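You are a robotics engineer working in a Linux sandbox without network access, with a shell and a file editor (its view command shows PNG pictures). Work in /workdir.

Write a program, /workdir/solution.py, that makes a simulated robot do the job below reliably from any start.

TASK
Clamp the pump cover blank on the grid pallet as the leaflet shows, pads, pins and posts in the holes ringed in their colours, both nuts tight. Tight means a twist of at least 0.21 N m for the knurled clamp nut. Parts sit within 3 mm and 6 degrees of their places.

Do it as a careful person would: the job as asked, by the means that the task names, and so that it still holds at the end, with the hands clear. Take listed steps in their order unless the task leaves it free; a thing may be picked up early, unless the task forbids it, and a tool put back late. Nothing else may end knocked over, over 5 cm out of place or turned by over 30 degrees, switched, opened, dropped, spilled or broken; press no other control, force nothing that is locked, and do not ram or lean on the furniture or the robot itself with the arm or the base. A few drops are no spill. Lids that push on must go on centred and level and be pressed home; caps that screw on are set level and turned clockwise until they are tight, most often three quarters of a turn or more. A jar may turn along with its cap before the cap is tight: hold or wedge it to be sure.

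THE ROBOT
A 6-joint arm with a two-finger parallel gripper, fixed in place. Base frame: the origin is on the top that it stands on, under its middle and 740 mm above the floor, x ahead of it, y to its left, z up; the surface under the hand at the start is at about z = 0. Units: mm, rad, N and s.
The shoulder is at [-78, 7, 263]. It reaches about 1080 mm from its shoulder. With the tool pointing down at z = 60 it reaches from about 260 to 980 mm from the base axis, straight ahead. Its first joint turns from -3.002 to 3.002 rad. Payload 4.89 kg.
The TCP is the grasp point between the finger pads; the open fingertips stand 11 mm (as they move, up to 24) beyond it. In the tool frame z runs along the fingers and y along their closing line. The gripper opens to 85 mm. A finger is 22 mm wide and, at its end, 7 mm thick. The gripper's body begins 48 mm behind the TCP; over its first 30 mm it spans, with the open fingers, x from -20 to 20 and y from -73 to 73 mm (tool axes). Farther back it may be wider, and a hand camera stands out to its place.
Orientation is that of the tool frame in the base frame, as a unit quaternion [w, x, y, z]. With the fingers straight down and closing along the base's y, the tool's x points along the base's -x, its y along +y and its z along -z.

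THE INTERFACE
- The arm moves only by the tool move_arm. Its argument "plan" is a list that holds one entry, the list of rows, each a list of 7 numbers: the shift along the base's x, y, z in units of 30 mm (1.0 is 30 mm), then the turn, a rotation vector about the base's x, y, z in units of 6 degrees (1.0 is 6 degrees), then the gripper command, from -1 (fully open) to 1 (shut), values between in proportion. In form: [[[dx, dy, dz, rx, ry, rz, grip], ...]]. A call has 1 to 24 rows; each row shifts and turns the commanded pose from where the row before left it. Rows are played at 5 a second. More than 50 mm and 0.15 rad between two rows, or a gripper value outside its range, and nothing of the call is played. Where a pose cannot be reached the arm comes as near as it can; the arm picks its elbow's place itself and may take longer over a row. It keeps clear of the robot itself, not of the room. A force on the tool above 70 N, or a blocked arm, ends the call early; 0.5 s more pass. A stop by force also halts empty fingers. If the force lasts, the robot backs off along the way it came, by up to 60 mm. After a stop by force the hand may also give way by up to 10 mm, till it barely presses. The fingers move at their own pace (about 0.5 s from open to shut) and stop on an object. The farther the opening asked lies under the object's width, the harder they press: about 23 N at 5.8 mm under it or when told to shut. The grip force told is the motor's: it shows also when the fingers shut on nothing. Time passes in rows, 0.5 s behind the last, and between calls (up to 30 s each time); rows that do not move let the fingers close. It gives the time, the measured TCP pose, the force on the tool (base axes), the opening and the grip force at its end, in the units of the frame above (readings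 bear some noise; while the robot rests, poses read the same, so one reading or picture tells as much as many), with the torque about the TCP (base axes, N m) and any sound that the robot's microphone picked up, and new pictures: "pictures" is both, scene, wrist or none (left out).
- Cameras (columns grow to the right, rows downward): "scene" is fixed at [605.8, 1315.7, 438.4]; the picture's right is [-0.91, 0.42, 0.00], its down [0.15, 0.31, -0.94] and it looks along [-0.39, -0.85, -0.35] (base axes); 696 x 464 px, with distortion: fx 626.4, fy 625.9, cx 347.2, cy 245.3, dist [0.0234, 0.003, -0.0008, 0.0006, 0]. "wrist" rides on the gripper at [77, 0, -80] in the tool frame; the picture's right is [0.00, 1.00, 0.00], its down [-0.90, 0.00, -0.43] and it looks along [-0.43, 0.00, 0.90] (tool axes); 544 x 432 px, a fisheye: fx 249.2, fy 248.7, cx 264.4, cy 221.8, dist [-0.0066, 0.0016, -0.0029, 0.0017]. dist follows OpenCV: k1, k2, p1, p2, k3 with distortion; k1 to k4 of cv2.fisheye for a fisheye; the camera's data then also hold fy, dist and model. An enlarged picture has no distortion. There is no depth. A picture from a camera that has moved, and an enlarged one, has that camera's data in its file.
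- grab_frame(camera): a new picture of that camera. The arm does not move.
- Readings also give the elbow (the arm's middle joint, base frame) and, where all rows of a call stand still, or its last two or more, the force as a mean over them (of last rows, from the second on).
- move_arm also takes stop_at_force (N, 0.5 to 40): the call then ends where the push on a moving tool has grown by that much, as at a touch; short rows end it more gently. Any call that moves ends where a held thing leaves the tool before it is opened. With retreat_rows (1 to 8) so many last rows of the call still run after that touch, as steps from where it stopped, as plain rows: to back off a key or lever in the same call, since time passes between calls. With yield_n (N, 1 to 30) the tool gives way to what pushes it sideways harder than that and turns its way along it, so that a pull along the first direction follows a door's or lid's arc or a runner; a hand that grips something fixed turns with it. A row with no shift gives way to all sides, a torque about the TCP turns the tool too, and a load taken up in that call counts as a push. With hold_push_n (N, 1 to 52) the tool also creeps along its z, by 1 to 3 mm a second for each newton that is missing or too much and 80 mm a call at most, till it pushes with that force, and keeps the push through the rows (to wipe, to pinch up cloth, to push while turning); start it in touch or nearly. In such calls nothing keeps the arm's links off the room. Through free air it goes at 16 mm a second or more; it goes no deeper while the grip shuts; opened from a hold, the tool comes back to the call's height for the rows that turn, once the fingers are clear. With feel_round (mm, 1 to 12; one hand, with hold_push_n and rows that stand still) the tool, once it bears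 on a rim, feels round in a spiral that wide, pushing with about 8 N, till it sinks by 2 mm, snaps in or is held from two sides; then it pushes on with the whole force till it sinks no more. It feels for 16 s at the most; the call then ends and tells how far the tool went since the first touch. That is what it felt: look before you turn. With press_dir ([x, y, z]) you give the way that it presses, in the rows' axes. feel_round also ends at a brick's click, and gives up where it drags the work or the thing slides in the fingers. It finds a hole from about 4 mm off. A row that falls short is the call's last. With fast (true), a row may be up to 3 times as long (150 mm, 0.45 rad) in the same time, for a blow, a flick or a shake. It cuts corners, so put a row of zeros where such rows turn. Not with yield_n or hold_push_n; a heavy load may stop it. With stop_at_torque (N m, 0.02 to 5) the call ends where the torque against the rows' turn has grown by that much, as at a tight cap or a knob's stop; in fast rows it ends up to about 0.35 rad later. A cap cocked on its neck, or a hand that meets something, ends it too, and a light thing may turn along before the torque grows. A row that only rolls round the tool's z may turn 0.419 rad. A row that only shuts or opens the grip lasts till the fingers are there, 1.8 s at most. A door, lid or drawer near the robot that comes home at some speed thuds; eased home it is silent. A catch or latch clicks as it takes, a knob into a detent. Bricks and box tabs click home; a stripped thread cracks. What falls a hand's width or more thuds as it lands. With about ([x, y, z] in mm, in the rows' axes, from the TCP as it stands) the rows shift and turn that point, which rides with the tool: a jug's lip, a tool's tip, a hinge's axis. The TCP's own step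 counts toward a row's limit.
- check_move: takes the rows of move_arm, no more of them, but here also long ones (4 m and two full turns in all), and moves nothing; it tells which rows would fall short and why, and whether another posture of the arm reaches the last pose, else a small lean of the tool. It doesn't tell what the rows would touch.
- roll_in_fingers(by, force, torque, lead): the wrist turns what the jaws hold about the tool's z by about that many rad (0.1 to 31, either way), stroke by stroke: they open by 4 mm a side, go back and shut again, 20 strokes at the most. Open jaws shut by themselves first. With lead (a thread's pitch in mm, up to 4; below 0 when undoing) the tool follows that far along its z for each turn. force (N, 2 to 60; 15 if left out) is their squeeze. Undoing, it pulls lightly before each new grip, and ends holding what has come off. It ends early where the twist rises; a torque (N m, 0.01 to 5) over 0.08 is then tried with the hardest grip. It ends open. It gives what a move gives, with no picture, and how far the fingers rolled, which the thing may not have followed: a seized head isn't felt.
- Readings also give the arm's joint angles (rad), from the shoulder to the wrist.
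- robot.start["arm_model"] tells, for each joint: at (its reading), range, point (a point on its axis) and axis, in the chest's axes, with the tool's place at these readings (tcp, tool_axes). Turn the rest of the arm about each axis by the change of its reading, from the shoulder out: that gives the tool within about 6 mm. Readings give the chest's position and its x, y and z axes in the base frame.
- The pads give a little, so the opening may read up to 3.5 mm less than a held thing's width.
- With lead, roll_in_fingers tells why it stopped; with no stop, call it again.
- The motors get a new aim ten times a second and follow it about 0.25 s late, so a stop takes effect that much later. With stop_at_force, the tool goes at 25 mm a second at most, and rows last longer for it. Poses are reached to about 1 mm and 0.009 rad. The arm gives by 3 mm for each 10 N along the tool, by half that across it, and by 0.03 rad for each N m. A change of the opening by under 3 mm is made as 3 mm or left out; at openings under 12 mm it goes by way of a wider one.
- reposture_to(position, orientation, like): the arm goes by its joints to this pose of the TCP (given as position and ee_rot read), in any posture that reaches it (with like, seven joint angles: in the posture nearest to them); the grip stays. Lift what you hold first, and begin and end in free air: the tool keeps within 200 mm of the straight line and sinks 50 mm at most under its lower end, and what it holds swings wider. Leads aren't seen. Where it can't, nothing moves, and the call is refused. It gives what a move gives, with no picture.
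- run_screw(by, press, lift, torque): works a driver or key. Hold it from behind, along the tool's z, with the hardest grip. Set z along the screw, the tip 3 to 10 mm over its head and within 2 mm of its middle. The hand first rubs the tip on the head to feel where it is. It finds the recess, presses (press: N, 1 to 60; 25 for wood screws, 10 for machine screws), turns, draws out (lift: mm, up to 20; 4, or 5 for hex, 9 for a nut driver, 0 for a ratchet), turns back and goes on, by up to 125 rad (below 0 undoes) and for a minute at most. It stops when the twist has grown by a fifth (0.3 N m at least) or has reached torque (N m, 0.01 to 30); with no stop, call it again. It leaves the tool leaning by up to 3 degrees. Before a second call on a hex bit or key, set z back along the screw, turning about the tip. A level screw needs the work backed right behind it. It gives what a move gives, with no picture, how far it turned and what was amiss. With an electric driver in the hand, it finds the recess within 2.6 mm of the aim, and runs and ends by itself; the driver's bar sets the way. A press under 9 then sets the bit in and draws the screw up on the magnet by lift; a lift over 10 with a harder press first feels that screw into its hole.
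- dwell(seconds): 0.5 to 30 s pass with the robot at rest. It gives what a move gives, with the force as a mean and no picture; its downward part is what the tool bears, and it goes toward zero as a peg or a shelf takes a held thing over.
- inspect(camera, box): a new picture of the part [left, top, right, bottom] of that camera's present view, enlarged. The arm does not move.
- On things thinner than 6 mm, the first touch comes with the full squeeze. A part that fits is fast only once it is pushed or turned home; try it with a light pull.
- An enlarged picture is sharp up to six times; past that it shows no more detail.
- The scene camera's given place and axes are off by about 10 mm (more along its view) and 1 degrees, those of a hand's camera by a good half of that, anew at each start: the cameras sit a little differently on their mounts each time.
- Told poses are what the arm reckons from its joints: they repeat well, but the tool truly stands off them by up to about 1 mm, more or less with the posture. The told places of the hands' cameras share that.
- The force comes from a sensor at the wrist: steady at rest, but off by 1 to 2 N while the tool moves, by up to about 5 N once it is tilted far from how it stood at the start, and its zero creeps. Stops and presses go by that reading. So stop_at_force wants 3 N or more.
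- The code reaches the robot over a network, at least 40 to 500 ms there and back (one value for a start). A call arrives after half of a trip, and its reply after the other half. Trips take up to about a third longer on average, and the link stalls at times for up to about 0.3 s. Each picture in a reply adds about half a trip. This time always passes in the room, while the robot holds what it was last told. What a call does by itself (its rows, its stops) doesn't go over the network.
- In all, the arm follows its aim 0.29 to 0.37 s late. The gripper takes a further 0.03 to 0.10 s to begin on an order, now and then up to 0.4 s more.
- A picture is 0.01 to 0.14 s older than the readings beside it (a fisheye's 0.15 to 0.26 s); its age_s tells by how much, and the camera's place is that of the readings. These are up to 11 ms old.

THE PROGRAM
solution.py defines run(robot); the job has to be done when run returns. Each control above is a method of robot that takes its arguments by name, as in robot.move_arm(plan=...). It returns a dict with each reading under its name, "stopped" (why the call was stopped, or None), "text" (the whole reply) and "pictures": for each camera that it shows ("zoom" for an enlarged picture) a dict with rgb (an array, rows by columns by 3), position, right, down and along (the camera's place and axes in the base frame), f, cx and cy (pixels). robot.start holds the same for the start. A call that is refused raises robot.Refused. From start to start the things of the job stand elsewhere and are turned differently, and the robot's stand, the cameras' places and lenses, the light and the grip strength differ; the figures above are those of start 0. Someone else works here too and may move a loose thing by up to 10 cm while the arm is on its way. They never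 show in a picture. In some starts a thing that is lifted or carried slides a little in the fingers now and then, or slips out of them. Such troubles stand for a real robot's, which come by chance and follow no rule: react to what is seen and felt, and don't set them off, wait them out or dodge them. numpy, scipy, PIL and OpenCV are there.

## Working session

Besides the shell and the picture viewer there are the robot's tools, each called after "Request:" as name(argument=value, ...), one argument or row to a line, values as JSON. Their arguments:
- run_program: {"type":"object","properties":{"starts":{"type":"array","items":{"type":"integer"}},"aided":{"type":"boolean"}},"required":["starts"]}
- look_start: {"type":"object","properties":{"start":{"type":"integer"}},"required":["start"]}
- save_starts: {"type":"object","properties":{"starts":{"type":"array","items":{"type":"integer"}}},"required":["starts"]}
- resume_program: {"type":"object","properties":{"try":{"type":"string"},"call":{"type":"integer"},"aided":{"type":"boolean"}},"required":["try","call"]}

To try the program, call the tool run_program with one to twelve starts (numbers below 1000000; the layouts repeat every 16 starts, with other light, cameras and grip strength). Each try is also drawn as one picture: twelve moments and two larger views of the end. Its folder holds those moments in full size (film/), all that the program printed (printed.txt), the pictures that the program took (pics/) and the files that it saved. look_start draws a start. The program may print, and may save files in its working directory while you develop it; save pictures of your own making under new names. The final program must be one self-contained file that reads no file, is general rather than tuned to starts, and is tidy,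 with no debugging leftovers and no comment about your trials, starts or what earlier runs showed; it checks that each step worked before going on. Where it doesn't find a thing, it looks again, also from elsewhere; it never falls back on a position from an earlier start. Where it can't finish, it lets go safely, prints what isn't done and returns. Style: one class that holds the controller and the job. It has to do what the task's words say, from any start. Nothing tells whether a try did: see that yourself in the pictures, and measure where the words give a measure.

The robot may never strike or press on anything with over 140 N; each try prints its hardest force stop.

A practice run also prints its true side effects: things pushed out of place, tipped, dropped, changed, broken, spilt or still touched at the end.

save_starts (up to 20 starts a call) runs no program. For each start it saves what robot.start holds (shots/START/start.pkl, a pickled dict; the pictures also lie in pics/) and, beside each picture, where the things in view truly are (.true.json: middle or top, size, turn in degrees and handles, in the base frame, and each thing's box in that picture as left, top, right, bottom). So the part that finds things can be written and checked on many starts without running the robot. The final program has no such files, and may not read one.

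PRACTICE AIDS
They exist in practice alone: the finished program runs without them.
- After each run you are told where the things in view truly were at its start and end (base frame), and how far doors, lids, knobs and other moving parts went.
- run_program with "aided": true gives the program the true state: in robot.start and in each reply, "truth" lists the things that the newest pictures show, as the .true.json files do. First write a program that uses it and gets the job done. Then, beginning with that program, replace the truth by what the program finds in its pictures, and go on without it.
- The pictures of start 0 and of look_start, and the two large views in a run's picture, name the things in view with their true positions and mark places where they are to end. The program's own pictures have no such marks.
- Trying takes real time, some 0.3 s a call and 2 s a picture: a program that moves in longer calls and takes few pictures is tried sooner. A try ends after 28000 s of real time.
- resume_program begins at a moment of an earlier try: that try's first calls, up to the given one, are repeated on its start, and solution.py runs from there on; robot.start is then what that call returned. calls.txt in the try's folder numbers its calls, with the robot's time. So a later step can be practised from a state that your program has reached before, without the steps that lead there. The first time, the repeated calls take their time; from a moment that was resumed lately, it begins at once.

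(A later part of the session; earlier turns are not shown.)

```bash
cd /workdir; ls; ls runs | tail -30; wc -l src/*.py job.py; cat build.sh; cat tr.sh
```

```text
__pycache__
bound.pkl
build.sh
cal.pkl
cal1.py
cal5.pkl
cand.pkl
dev.py
dev_solution.py
devlib.py
drop_solution.py
e1.py
e2.py
e3.py
ed.py
feat.pkl
job.py
job_v1.py
job_v2.py
job_v3.py
kin.py
lay.png
layouts.pkl
m_scene0.png
m_scene1.png
m_wrist0.png
m_wrist1.png
meas.py
p1.py
p2.py
p3.py
p4.py
pics
prepall.py
probe_an.py
runs
shots
showlog.py
showrun.py
solution.py
src
src_v1
src_v2
src_v3
start0
t.png
t2.png
t28.png
t3.py
t4.py
t46.png
t_as.py
t_aside.py
t_b.py
t_cal.py
t_cal2.py
t_cal3.py
t_cal4.py
t_cal5.py
t_cal6.py
t_cand.py
t_dbg.py
t_dim.py
t_drag.py
t_err.py
t_ex.py
t_feat.py
t_feat2.py
t_feat3.py
t_grip.py
t_hold.py
t_lf.py
t_loc.py
t_low.py
t_nut.py
t_ov.py
t_pa.py
t_plan.py
t_scan.py
t_slide.py
t_survey.py
t_v.py
tr.sh
tracer.py
vis0.py
025_start29
026_start0
027_start0
028_start19
029_start1010
029_start1012
029_start1013
029_start1014
029_start1015
029_start1016
029_start1017
029_start1018
029_start1019
029_start1020
029_start1021
029_start1022
030_start1012
030_start1015
030_start1016
030_start1017
030_start1018
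031_start1017
032_start32
032_start33
032_start35
032_start36
032_start41
032_start43
032_start45
032_start47
    87 src/00_head.py
   180 src/10_geometry.py
   272 src/20_arm.py
   104 src/30_camera.py
   101 src/40_fit.py
   377 src/50_detect.py
   453 src/60_handle.py
   110 src/70_job.py
     4 src/99_tail.py
  1688 job.py
  3376 total
#!/bin/sh
cd /workdir && cat src/*.py > job.py && python3 -c "import job" && wc -l job.py
#!/bin/sh
# short trace summary
for d in /workdir/runs/$1*; do echo "== $(basename $d) $(tail -1 $d/trace.txt | cut -c1-22)"; awk '/ mount /{m=1} m' $d/trace.txt | grep -E 'DROP|!!|SLID|TEXT.*(left|slip|force|block)|Error|examine |set_aside|add ' | grep -v 'ended early: out of reach' | sed 's/  */ /g; s/RuntimeError//' | uniq -f3 | cut -c1-${2:-150} | head -${3:-14}; done
```

```bash
cd /workdir; cat src/00_head.py src/10_geometry.py src/20_arm.py
```

```text
"""Clamps the pump cover blank on the grid pallet, step by step as the leaflet shows.

All things are found with the hand camera, by fitting their outlines to the edges in its pictures.
Poses are 4 x 4 matrices in the base frame (mm). A part's frame lies in the middle of its foot.
"""
from itertools import product
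from types import SimpleNamespace as Record

import cv2
import numpy as np
from scipy.fft import fft2, ifft2
from scipy.ndimage import gaussian_filter1d
from scipy.optimize import least_squares
from scipy.spatial.transform import Rotation

UP = np.array([0.0, 0.0, 1.0])

# The arm: its shoulder, its links, and the joint ranges in which it keeps off its own mast.
SHOULDER = np.array([60.0, 0.0, 263.0])
UPPER_ARM, FOREARM, SIDE_STEP, WRIST, HAND = 425.0, 392.0, 134.0, 100.0, 242.3
JOINTS_LOW = np.array([-1.82, -0.60, 0.25, -1.00, 0.35, -2.95])
JOINTS_HIGH = np.array([2.40, 1.80, 2.76, 4.60, 2.80, 2.95])
FULL_OPENING = 85.0
BACK_OFF = 70.0  # how far from a part the hand stops for a last look
FLOOR = 45.0  # what lies on the table is crossed at least this high, known or not
CARRY = 26.0  # how high over the table a part is carried, so that it would not fall far
HOVER = 18.0  # how far above its entry a part stops for a last look
DETOUR = 3.0  # the cost of setting a part down to take it afresh

# The pallet's frame has x along its grid of holes and y away from its red stripe.
PITCH, DECK = 35.0, 18.0
RINGS = {"pad": [(-1, 1), (-1, -1), (1, 0)], "pin": [(0, 1), (1, -1)], "post": [(-3, 0), (3, 0)]}
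STUDS, STUD_TOP = (-70.0, 70.0), 84.0
PEGS = tuple(RINGS)
ROUND = PEGS + ("washer", "nut")
THINGS = {"pad": 3, "pin": 2, "blank": 1, "post": 2, "arm": 2, "washer": 2, "nut": 2, "holder": 1}

# The parts in the leaflet's order. width: where the fingers take it; tips: how high over its foot they
# end; seat: the height of its foot when it is home; entry: how far it goes in on the way there;
# slack: how far short of its seat it may seem to be when it is let go.
PARTS = {
    "pad": Record(width=20, tips=15.5, seat=6, entry=12, slack=6.5),
    "pin": Record(width=16, tips=15.5, seat=6, entry=12, slack=6.5),
    "blank": Record(width=40, tips=16, seat=38, entry=16, slack=5),
    "post": Record(width=18, tips=23, seat=6, entry=12, slack=6.5),
    "arm": Record(width=22, tips=3, seat=50, entry=34, slack=4),
    "washer": Record(width=22, tips=2.3, seat=66, entry=18, slack=6),
    "nut": Record(width=30, tips=3, seat=76, entry=8, slack=11),
}
NUT_TORQUE, THREAD_LEAD = 0.3, 1.25

# Colours are complex numbers, log(red / green) + j log(green / blue); a hue is the angle of one.
HUES = {"pad": 1.29, "nut": 1.08, "pin": 0.17, "post": 3.96}
TABLE_COLOUR = 0.12 + 0.12j

# How the pallet is viewed: distance, slant, side, the tool's yaw, and the line of sight in the tool's axes.
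PALLET_VIEWS = (
    (330, 0, 0, -2.4, (-0.1, 0)), (220, 0, 0, -1.6, (-0.6, 0)), (250, 0.4, 3.1, -1.5, (-0.1, 0)),
    (220, 0, 0, -0.8, (-0.1, 0.45)), (330, 0, 0, 0, (-0.1, -0.4)), (250, 0.4, 1.2, 0, (-0.1, 0)),
    (250, 0.4, 0, 0.5, (-0.1, 0)), (200, 0, 0, 0.8, (-0.1, 0)), (330, 0, 0, 0.8, (-0.5, 0)),
    (330, 0, 0, 1.6, (-0.1, 0.4)), (250, 0.4, -1.2, 2, (-0.1, 0)), (220, 0, 0, 2.4, (-0.1, -0.45)),
)

# How far a fit may move a thing that rests on a known surface: mm along x, y, z, then rad about them.
RESTING = (10, 10, 0.3, 0.001, 0.001, 0.2)
FREE = (10, 10, 10, 0.3, 0.3, 0.3)


class PalletJob:
    """The controller and the job."""

    def __init__(self, robot):
        self.robot = robot
        self.shapes = self.make_shapes()
        self.things = [self.thing("stand", np.eye(4))]
        self.pallet = None
        self.held = None
        self.lost = None
        self.refuted = []
        self.tried = []
        self.mounts = []
        self.camera_fix = np.eye(4)
        self.joint_errors = np.zeros(6)
        self.opening = FULL_OPENING
        self.note(robot.start)
        self.make_view(robot.start["pictures"]["wrist"])

    # ------------------------------------------------------------------ geometry

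    @staticmethod
    def pose(shift=(0, 0, 0), turn=(0, 0, 0)):
        """The pose with this origin and this rotation vector."""
        pose = np.eye(4)
        pose[:3, :3] = Rotation.from_rotvec(turn).as_matrix()
        pose[:3, 3] = shift
        return pose

    @staticmethod
    def carry(pose, points):
        """Points of a pose's frame in the outer frame; a stack of poses gives a stack of results."""
        if pose.ndim == 2:
            return points @ pose[:3, :3].T + pose[:3, 3]
        return points @ pose[:, :3, :3].transpose(0, 2, 1) + pose[:, None, :3, 3]

    @staticmethod
    def shifted(pose, shift):
        moved = pose.copy()
        moved[..., :3, 3] += shift
        return moved

    @staticmethod
    def turn_between(start, end):
        return Rotation.from_matrix(end[:3, :3] @ start[:3, :3].T).as_rotvec()

    def hand_down(self, place, yaw, lean=0.0):
        """A tool pose that points down, turned by yaw and leaned about its closing line."""
        return self.pose(place, yaw * UP) @ self.pose(turn=(0, np.pi + lean, 0))

    @staticmethod
    def outline(corners, radius, spacing=2.0):
        """Points and outward normals round a convex polygon (anticlockwise) grown by radius."""
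        corners = np.array(corners, float).reshape(-1, 2)
        sides = np.roll(corners, -1, axis=0) - corners
        facing = np.arctan2(-sides[:, 0], sides[:, 1])
        points, angles = [], []
        for corner, side, before, after in zip(corners, sides, np.roll(facing, 1), facing):
            sweep = (after - before) % (2 * np.pi) or 2 * np.pi
            count = max(round(sweep * radius / spacing), 24 * (len(corners) == 1))
            arc = before + sweep * (np.arange(count) + 0.5) / max(count, 1)
            count = round(np.linalg.norm(side) / spacing)
            along = (np.arange(count) + 0.5) / max(count, 1)
            points += [np.tile(corner, (len(arc), 1)), corner + along[:, None] * side]
            angles += [arc, np.full(count, after)]
        angles = np.concatenate(angles)
        normals = np.c_[np.cos(angles), np.sin(angles)]
        return np.vstack(points) + radius * normals, normals

    @staticmethod
    def prism(outline, low, high):
        """A convex solid: its outline and heights, and the planes that bound it."""
        points, normals = outline
        sides = np.unique(np.c_[normals, 0 * points[:, 0], (points * normals).sum(1)].round(4), axis=0)
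        planes = np.vstack([sides, [0, 0, 1, high], [0, 0, -1, -low]])
        corners = np.vstack([np.c_[points, np.full(len(points), z)] for z in (low, high)])
        return Record(points=points, normals=normals, low=low, high=high, planes=planes, corners=corners)

    def cylinder(self, radius, low, high, x=0.0, y=0.0):
        return self.prism(self.outline([x, y], radius), low, high)

    def block(self, xs, ys, zs, radius=0.0, spacing=3.0):
        left, right, near, far = xs[0] + radius, xs[1] - radius, ys[0] + radius, ys[1] - radius
        corners = [(left, near), (right, near), (right, far), (left, far)]
        return self.prism(self.outline(corners, radius, spacing), *zs)

    def make_shapes(self):
        """Every kind of thing as convex solids, its body first, with the holes and rings on them as marks."""
        cylinder, block = self.cylinder, self.block

        def shape(solids, marks=(), berth=1.0, **more):
            corners = np.vstack([solid.corners for solid in solids])
            middle = (corners.min(0) + corners.max(0)) / 2
            size = np.linalg.norm(corners - middle, axis=1).max()
            return Record(solids=solids, marks=marks, berth=berth, corners=corners, middle=middle,
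                          size=size, **more)

        def ring(radius, z, x=0.0, y=0.0):
            return cylinder(radius, z, z, x, y)

        def bore(radius, z, x=0.0):
            return [ring(radius, 0, x), ring(radius, z, x)]

        deck = [ring(5.15, DECK, i * PITCH, j * PITCH) for i in range(-3, 4) for j in (-1, 0, 1)
                if (abs(i), j) != (2, 0)]
        deck += [ring(9.3, DECK, i * PITCH, j * PITCH) for places in RINGS.values() for i, j in places]
        deck += [block((-115, 115), (-53.6, -47.2), (DECK, DECK))]
        arm = self.outline([(-40, -11), (26, -11), (40, -6), (40, 6), (26, 11), (-40, 11)], 0)
        wedge = self.outline([(-96.5, 0), (96.5, 0), (38.5, 265)], 0, 10)
        wall = block((105, 400), (0, 1500), (-1500, 1500), spacing=150)
        return {
            "stand": shape([block((-150, 150), (-213, 128), (60, 100), spacing=50),
                            cylinder(115, 0, 60), cylinder(80, 100, 330, *SHOULDER[:2])], berth=8),
            "leaflet": shape([self.prism(wedge, -210, 210), wall], berth=6),
            "pallet": shape([block((-124.5, 124.5), (-57.5, 51.5), (0.5, DECK), 5)]
                            + [cylinder(4, DECK, STUD_TOP, x) for x in STUDS], deck, face=DECK),
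            "holder": shape([block((-85, 85), (-45, 45), (0, 17), 5)],
                            [ring(5.2, 17, x, y) for x in (-63, -21, 21, 63) for y in (-23, 23)], face=17),
            "pad": shape([cylinder(9.9, 12.6, 31.9), cylinder(4.9, 1, 12.6)], face=31.9),
            "pin": shape([cylinder(7.95, 12.6, 29.9), cylinder(4.8, 1, 12.6), cylinder(3.95, 29.9, 46.5)],
                         face=29.9),
            "post": shape([cylinder(8.95, 12.5, 43.9), cylinder(4.85, 1, 12.5), cylinder(3.5, 43.9, 50.5)],
                          face=43.9),
            "blank": shape([block((-45, 45), (-48, 48), (0, 11.8), 8), cylinder(19.85, 11.8, 33.9)],
                           [ring(10.8, 33.9), ring(4.2, 11.8, 0, 35), ring(4.2, 11.8, 35, -35)], face=11.8),
            "arm": shape([self.prism(arm, 0, 16)], bore(4.6, 16, 6) + bore(4.1, 16, -29), face=16),
            "washer": shape([cylinder(10.9, 0, 9.7)], bore(4.4, 9.7), face=9.7),
            "nut": shape([cylinder(15, 3, 13.5), cylinder(9, 0, 3)], bore(4.3, 13.5), face=13.5),
        }

    @staticmethod
    def thing(kind, pose, views=()):
        """A thing in the room. views fix its pose where it does not simply rest; seat is set once it is home."""
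        return Record(kind=kind, pose=pose, views=list(views), seat=None)

    def middle(self, thing):
        return self.carry(thing.pose, self.shapes[thing.kind].middle)

    def lowest(self, thing):
        return self.carry(thing.pose, self.shapes[thing.kind].corners)[:, 2].min()

    def look_alikes(self, thing):
        """The poses in which a part takes up about the same room as in its own, which comes first."""
        turns = {"blank": np.outer((1, 2, 3), np.pi / 2 * UP), "arm": [np.pi * UP],
                 "pad": [(np.pi, 0, 0)], "nut": [(np.pi, 0, 0)]}.get(thing.kind, [])
        middle = self.shapes[thing.kind].middle
        return [thing.pose] + [thing.pose @ self.pose(middle, turn) @ self.pose(-middle) for turn in turns]

    def distance(self, thing, points):
        """How far the points are from a thing; negative inside it."""
        local = self.carry(np.linalg.inv(thing.pose), points)
        nearest = np.full(points.shape[:-1], np.inf)
        for solid in self.shapes[thing.kind].solids:
            beyond = local @ solid.planes[:, :3].T - solid.planes[:, 3]
            aside, along = beyond[..., :-2].max(-1), beyond[..., -2:].max(-1)
            outside = np.hypot(aside.clip(0), along.clip(0))
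            nearest = np.minimum(nearest, outside + np.maximum(aside, along).clip(max=0))
        return nearest

    def gaps(self, points, part):
        """How far the points are from the nearest thing other than this part."""
        return np.min([self.distance(thing, points) for thing in self.things if thing is not part], axis=0)

    @staticmethod
    def hidden(solids, points, eye, grown=-0.15):
        """Which points have one of the solids between them and the eye."""
        hidden = np.zeros(len(points), bool)
        for solid in solids:
            gap = solid.planes[:, 3] + grown - points @ solid.planes[:, :3].T
            rate = (eye - points) @ solid.planes[:, :3].T
            leaving = rate > -1e-9
            share = gap / np.where(leaving, rate.clip(1e-9), rate)
            hidden |= np.where(leaving, 0, share).max(1) < np.where(leaving, share, 1).min(1)
        return hidden

    def contour(self, kind, pose, eye):
        """Points and tangents of the edges that a thing shows to the eye, and which of them are marks."""
        shape = self.shapes[kind]
        eye = self.carry(np.linalg.inv(pose), eye)
        rims, points, tangents = [], [], []
        for solid in shape.solids:
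            facing = ((eye[:2] - solid.points) * solid.normals).sum(1)
            front = facing > 0
            for z, face_seen in (solid.low, eye[2] < solid.low), (solid.high, eye[2] > solid.high):
                rims.append((solid.points[front | face_seen], solid.normals[front | face_seen], z))
            for i in np.flatnonzero(front != np.roll(front, 1)):
                if solid.normals[i] @ solid.normals[i - 1] > 0.9:
                    z = np.arange(solid.low + 1, solid.high - 0.5, 2.0)
                    grazed = solid.points[i if abs(facing[i]) < abs(facing[i - 1]) else i - 1]
                    points.append(np.c_[np.tile(grazed, (len(z), 1)), z])
                    tangents.append(np.tile(UP, (len(z), 1)))
        for rim, normals, z in rims + [(mark.points, mark.normals, mark.high) for mark in shape.marks]:
            points.append(np.c_[rim, np.full(len(rim), z)])
            tangents.append(np.c_[-normals[:, 1], normals[:, 0], np.zeros(len(rim))])
        points, tangents = np.vstack(points), np.vstack(tangents)
        shown = ~self.hidden(shape.solids, points, eye)
        marks = np.arange(len(points))[::-1] < sum(len(mark.points) for mark in shape.marks)
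        return self.carry(pose, points[shown]), tangents[shown] @ pose[:3, :3].T, marks[shown]

    # ------------------------------------------------------------------ the arm and its room

    @staticmethod
    def joints(tools):
        """The joint angles for a stack of tool poses; not a number where there are none."""
        x, y, z = (tools[:, :3, i] for i in range(3))
        wrist = tools[:, :3, 3] - HAND * z - SHOULDER
        with np.errstate(invalid="ignore", divide="ignore"):
            pan = np.arctan2(wrist[:, 1], wrist[:, 0]) - np.arcsin(SIDE_STEP / np.hypot(*wrist[:, :2].T))
            ahead = np.c_[np.cos(pan), np.sin(pan), 0 * pan]
            left = np.cross(UP, ahead)
            back = np.cross(left, z)
            back /= np.linalg.norm(back, axis=1, keepdims=True)
            out, up = ((wrist + WRIST * back) * ahead).sum(1), (wrist + WRIST * back)[:, 2]
            elbow = np.arccos((out ** 2 + up ** 2 - UPPER_ARM ** 2 - FOREARM ** 2) / (2 * UPPER_ARM * FOREARM))
        lift = np.arctan2(out, up) - np.arctan2(FOREARM * np.sin(elbow), UPPER_ARM + FOREARM * np.cos(elbow))
        pitch = lift + elbow + np.arctan2(-back[:, 2], -(back * ahead).sum(1))
        swing = np.arccos((z * left).sum(1).clip(-1, 1))
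        return np.c_[pan, lift, elbow, pitch, swing, np.arctan2(-(y * back).sum(1), (x * back).sum(1))]

    @staticmethod
    def posture(joints):
        """The tool poses for a stack of joint angles, with the places of the arm's links."""
        pan, lift, elbow, pitch, swing, roll = joints.T[:, :, None]
        ahead = np.hstack([np.cos(pan), np.sin(pan), 0 * pan])
        left = np.cross(UP, ahead)
        bend = SHOULDER + UPPER_ARM * (np.sin(lift) * ahead + np.cos(lift) * UP)
        forearm = bend + FOREARM * (np.sin(lift + elbow) * ahead + np.cos(lift + elbow) * UP)
        back = -np.cos(pitch - lift - elbow) * ahead - np.sin(pitch - lift - elbow) * UP
        wrist = forearm + SIDE_STEP * left - WRIST * back
        z = np.cos(swing) * left + np.sin(swing) * np.cross(back, left)
        x = np.cos(roll) * back + np.sin(roll) * np.cross(z, back)
        tools = np.tile(np.eye(4), (len(joints), 1, 1))
        tools[:, :3] = np.stack([x, np.cross(z, x), z, wrist + HAND * z], axis=2)
        links = [wrist, wrist + 0.5 * WRIST * back, wrist + WRIST * back, forearm + 0.5 * SIDE_STEP * left]
        links += [forearm + share * (bend - forearm) for share in (0, 0.2, 0.4)]
        return Record(tools=tools, links=np.stack(links, axis=1), left=left, bend=bend)

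    @staticmethod
    def fingertip(opening):
        """How far the fingertips stand beyond the TCP at this opening."""
        return 11 + 57.15 * (np.sqrt(1 - (opening / 114.3 - 0.094) ** 2) - 0.76)

    def hand_balls(self, opening):
        """The hand as balls (x, y, z, radius) in the tool frame."""
        tip, half = self.fingertip(opening), opening / 2
        balls = [(0, 0, z, 42) for z in (-115, -150, -190)]
        balls += [(0, 0, -70, 24), (84, 0, -88, 27), (50, 0, -105, 20), (-42, 0, -86, 22), (-42, 0, -105, 22)]
        for side in -1, 1:
            balls += [(x, side * (half + 3.5), tip - z, 3.7) for x in (-8, -3, 3, 8) for z in (3.2, 9, 15)]
            balls += [(x, side * (half + 7), tip - z, 7.5) for x in (-4, 4) for z in (23, 33)]
            balls += [(x, side * (half + 14), tip - z, 14.5) for x in (-6, 6) for z in (50, 66)]
            balls += [(0, side * (half / 2 + 14), -75, 24)]
        return np.array(balls)

    def room(self, tools, opening, ignore=(), load=None, floor=0.0):
        """The least gap (mm, up to 30) round the arm at each tool pose; negative where it cannot be.

        load holds points of a carried part in the tool frame.
        """
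        joints = self.joints(tools)
        valid = ((joints > JOINTS_LOW) & (joints < JOINTS_HIGH)).all(1)
        room = np.full(len(tools), -100.0)
        if not valid.any():
            return room
        arm, balls = self.posture(joints[valid]), self.hand_balls(opening)
        if load is not None:
            balls = np.vstack([balls, np.c_[load, np.full(len(load), 2.0)]])
        centres = np.concatenate([self.carry(tools[valid], balls[:, :3]), arm.links], axis=1)
        radii = np.r_[balls[:, 3], np.full(arm.links.shape[1], 60.0)]
        heights = centres[..., 2] - radii - floor
        gaps = np.minimum(30.0, np.where(radii < 5, 4 * heights, heights) - 4)
        for thing in self.things:
            if not any(thing is other for other in (self.held, *ignore)):
                shape = self.shapes[thing.kind]
                middle = self.carry(thing.pose, shape.middle)
                near = np.linalg.norm(centres - middle, axis=2) < shape.size + radii + shape.berth + 30
                gap = self.distance(thing, centres[near]) - radii[np.nonzero(near)[1]] - shape.berth
                gaps[near] = np.minimum(gaps[near], gap)
        for start, end in ((SHOULDER + 0 * arm.left, SHOULDER + 160 * arm.left),
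                           (SHOULDER + 138 * arm.left, arm.bend + 138 * arm.left)):
            link, offsets = (end - start)[:, None], centres[:, :len(balls) + 1] - start[:, None]
            share = ((offsets * link).sum(2) / (link ** 2).sum(2)).clip(0, 1)
            gap = np.linalg.norm(offsets - share[..., None] * link, axis=2) - radii[:len(balls) + 1] - 75
            gaps[:, :len(balls) + 1] = np.minimum(gaps[:, :len(balls) + 1], gap)
        room[valid] = gaps.min(1)
        return room

    def room_along(self, starts, shifts, opening, ignore=(), load=None):
        """The least room on straight moves that begin at a stack of tool poses."""
        steps = int(np.linalg.norm(shifts, axis=-1).max() / 15) + 2
        room = np.full(len(starts), 30.0)
        for share in np.linspace(0, 1, steps):
            free = room > -5
            moved = self.shifted(starts, share * shifts)[free]
            room[free] = np.minimum(room[free], self.room(moved, opening, ignore, load))
        return room

    def load_points(self, kind, pose):
        """A sparse set of points on the rims and faces of a part in that pose."""
        points = np.vstack([self.shapes[kind].corners * (share, share, 1) for share in (1, 0.7, 0.4, 0.1)])
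        return self.carry(pose, points[np.unique((points / 9).round(), axis=0, return_index=True)[1]])

    def effort(self, tools, start=None):
        """How far the joints have to turn to get to each tool pose."""
        start = self.joints((self.tool if start is None else start)[None])
        return np.nan_to_num(abs(self.joints(tools) - start) @ [2, 1, 1, 1, 1, 0.5], nan=20)

    # ------------------------------------------------------------------ moving

    def true_pose(self, reckoned):
        """Where the tool truly is when the arm reckons it at this pose."""
        joints = self.joints(reckoned[None])
        return reckoned if np.isnan(joints).any() else self.posture(joints + self.joint_errors).tools[0]

    def note(self, reading):
        """Takes over a reading of the robot."""
        w, x, y, z = reading["ee_rot"]
        self.reading = reading
        self.measured = self.pose(reading["position"], Rotation.from_quat([x, y, z, w]).as_rotvec())
        self.put_tool(self.true_pose(self.measured))
        return reading

    def put_tool(self, pose):
        self.tool = pose
        if self.held:
            self.held.pose = pose @ self.held.grip

    def arrived(self, goal):
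        """Whether the tool is at the goal. A reading is noisier than a move, so one that agrees is passed over."""
        miss = np.linalg.norm((self.tool - goal)[:3, 3]) + 100 * np.linalg.norm(self.turn_between(self.tool, goal))
        if miss < 2.5:
            self.put_tool(goal)
        return miss < 9

    def row(self, shift=(0, 0, 0), turn=(0, 0, 0)):
        grip = 1 - 2 * self.opening / FULL_OPENING
        return [float(value) for value in (*np.divide(shift, 30), *np.degrees(turn) / 6, grip)]

    def rows(self, poses, step):
        """The rows that lead from where the tool is through the poses, in steps of at most step mm."""
        rows = []
        for start, end in zip([self.tool, *poses], poses):
            shift, turn = end[:3, 3] - start[:3, 3], self.turn_between(start, end)
            count = int(max(np.linalg.norm(shift) / step, np.linalg.norm(turn) / 0.14)) + 1
            rows += [self.row(shift / count, turn / count)] * count
        return rows

    def play(self, rows, **options):
        """Plays rows and tells whether a stop ended them early."""
        for first in range(0, len(rows), 24):
            if self.note(self.robot.move_arm(plan=[rows[first:first + 24]], **options))["stopped"]:
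                return True
        return False

    def move(self, *poses, step=45.0):
        """Goes through the poses in free air and checks that the tool has arrived."""
        if self.play(self.rows(poses, step) + [self.row()]) or not self.arrived(poses[-1]):
            raise RuntimeError(f"a move ended early: {self.reading['stopped'] or 'out of reach'}")

    def touch(self, goal, force):
        """Goes slowly toward a pose and tells whether the tool met something on the way."""
        return self.play(self.rows([goal], 3.0), stop_at_force=force) or not self.arrived(goal)

    def set_opening(self, opening):
        self.opening = float(min(opening, FULL_OPENING))
        self.play([self.row()] * 5)

    def accepted(self, poses):
        """Asks the robot whether it can go through the poses without meeting itself."""
        poses = [poses[i] for i in np.unique(np.linspace(0, len(poses) - 1, 24).round().astype(int))]
        rows = [self.row(end[:3, 3] - start[:3, 3], self.turn_between(start, end))
                for start, end in zip([self.tool, *poses], poses)]
        return "would fall short" not in self.robot.check_move(plan=[rows])["text"]

    def sweep(self, start, end, count=1):
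        """At least count tool poses on the way from start to end, with all joints turning evenly."""
        first, last = self.joints(np.array([start, end]))
        if np.isnan(first + last).any():
            return None
        count = max(count, np.linalg.norm(end[:3, 3] - start[:3, 3]) / 25, abs(last - first).max() / 0.1)
        return self.posture(np.linspace(first, last, int(count) + 2)[1:]).tools

    @staticmethod
    def cheapest_way(costs, start, end):
        """The cells of a grid of costs that make the cheapest way from start to end; None if there is none."""
        steps = np.array([step for step in product((-1, 0, 1), repeat=2) if any(step)])
        lengths = np.linalg.norm(steps, axis=1)[:, None, None]
        left = np.full(costs.shape, np.inf)
        left[end] = 0
        for _ in range(2 * sum(costs.shape)):
            padded = np.pad(left, 1, constant_values=np.inf)
            onward = np.array([np.roll(padded, -step, (0, 1))[1:-1, 1:-1] for step in steps]) + lengths * costs
            left = np.minimum(left, onward.min(0))
        way, best = [start], steps[onward.argmin(0)]
        while way[-1] != end and left[start] < np.inf:
            way.append(tuple(way[-1] + best[way[-1]]))
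        return np.array(way) if way[-1] == end else None

    def ground_way(self, start, end):
        """Level points for the held part from start to end, round other things rather than over them."""
        cell, margin = 14.0, 12
        corner = np.minimum(start, end)[:2] - margin * cell
        first, last = (tuple(((point[:2] - corner) / cell).round().astype(int)) for point in (start, end))
        spots = corner + cell * np.moveaxis(np.indices(np.maximum(first, last) + margin), 0, 2)
        costs = 1 + (330 - np.linalg.norm(spots - SHOULDER[:2], axis=2)).clip(0) / 20
        for height in 10, 80:
            gaps = self.gaps(np.insert(spots, 2, height, axis=2), self.held) - self.shapes[self.held.kind].size
            costs += 2 - 2 * np.tanh(gaps / 16)
        cells = self.cheapest_way(costs, first, last)
        inner = gaussian_filter1d(corner + cell * cells, 1.5, axis=0, mode="nearest")[1:-1]
        return np.vstack([start[:2], inner, end[:2]])

    def low_route(self, goal, then=()):
        """A free way to the goal on which the held part stays low, or None. then is to follow it."""
        part, ends = self.held, np.array([self.tool, goal])
        load = self.load_points(part.kind, part.grip)
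        middle = self.carry(part.grip, self.shapes[part.kind].middle[None])
        ground = self.ground_way(*self.carry(ends, middle)[:, 0]) @ [1, 1j]
        tools = self.sweep(self.tool, goal, len(ground) - 2)
        if tools is None:
            return None
        tools = np.vstack([ends[:1], tools])
        ground = np.interp(np.linspace(0, 1, len(tools)), np.linspace(0, 1, len(ground)), ground)
        tools[:, :2, 3] += np.c_[ground.real, ground.imag] - self.carry(tools, middle)[:, 0, :2]
        heights = CARRY + np.arange(-2, 18) * 8.0
        lifts = heights - self.carry(tools, load)[..., 2].min(1, keepdims=True)
        grid = self.shifted(np.repeat(tools[:, None], len(heights), axis=1), lifts[..., None] * UP)
        room = self.room(grid.reshape(-1, 4, 4), self.reading["width"], load=load).reshape(lifts.shape)
        first, last = ((index, abs(lifts[index]).argmin()) for index in (0, len(tools) - 1))
        onward = 2.0 * np.arange(len(tools))[:, None] - 1
        least = np.minimum(room[first] + onward, room[last] + onward[::-1]).clip(max=5)
        cramp = np.maximum(14 - room, CARRY - heights).clip(0)
        cells = self.cheapest_way(np.where(room > least, 1 + heights / 40 + cramp ** 2 / 4, np.inf), first, last)
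        if cells is None or min(room[first], room[last]) < -10 or max(abs(lifts[first]), abs(lifts[last])) > 8:
            return None
        way = [*grid[tuple(cells[1:-1].T)], goal]
        return way if self.accepted(way + list(then)) else None

    def route(self, goal, then=()):
        """A free way to the goal, or None: back off, cross over, come in. then is to follow it."""
        load = self.held and self.load_points(self.held.kind, self.held.grip)
        opening = self.reading["width"]
        ends = self.room(np.array([self.tool, goal]), opening, load=load)
        asked = 0
        for lifts in sorted(product((0, 60, 130, 220, 320), repeat=2), key=sum):
            for slant in 0, 1, 2:
                out, over = (self.shifted(end, lift * (UP - slant * (UP + end[:3, 2])))
                             for end, lift in zip((self.tool, goal), lifts))
                legs = [self.sweep(self.tool, out), self.sweep(out, over), self.sweep(over, goal)]
                if any(leg is None for leg in legs):
                    continue
                first, middle, last = (self.room(leg, opening, load=load, floor=floor).min()
                                       for leg, floor in zip(legs, (0, FLOOR, 0)))
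                if first > min(ends[0] - 1, 5) and middle > 10 and last > np.clip(ends[1] - 1, 0, 5):
                    way = list(np.vstack(legs))
                    if self.accepted(way + list(then)):
                        return way
                    asked += 1
                    if asked == 2:
                        return None
        return None

    def travel(self, goals, then=lambda index: ()):
        """Goes to the first of the goals that has a free way to it, and gives its index."""
        for index, goal in enumerate(goals[:24]):
            way = (self.held and self.low_route(goal, then(index))) or self.route(goal, then(index))
            if way:
                self.move(*way)
                return index
        raise RuntimeError("no free way leads there")
```

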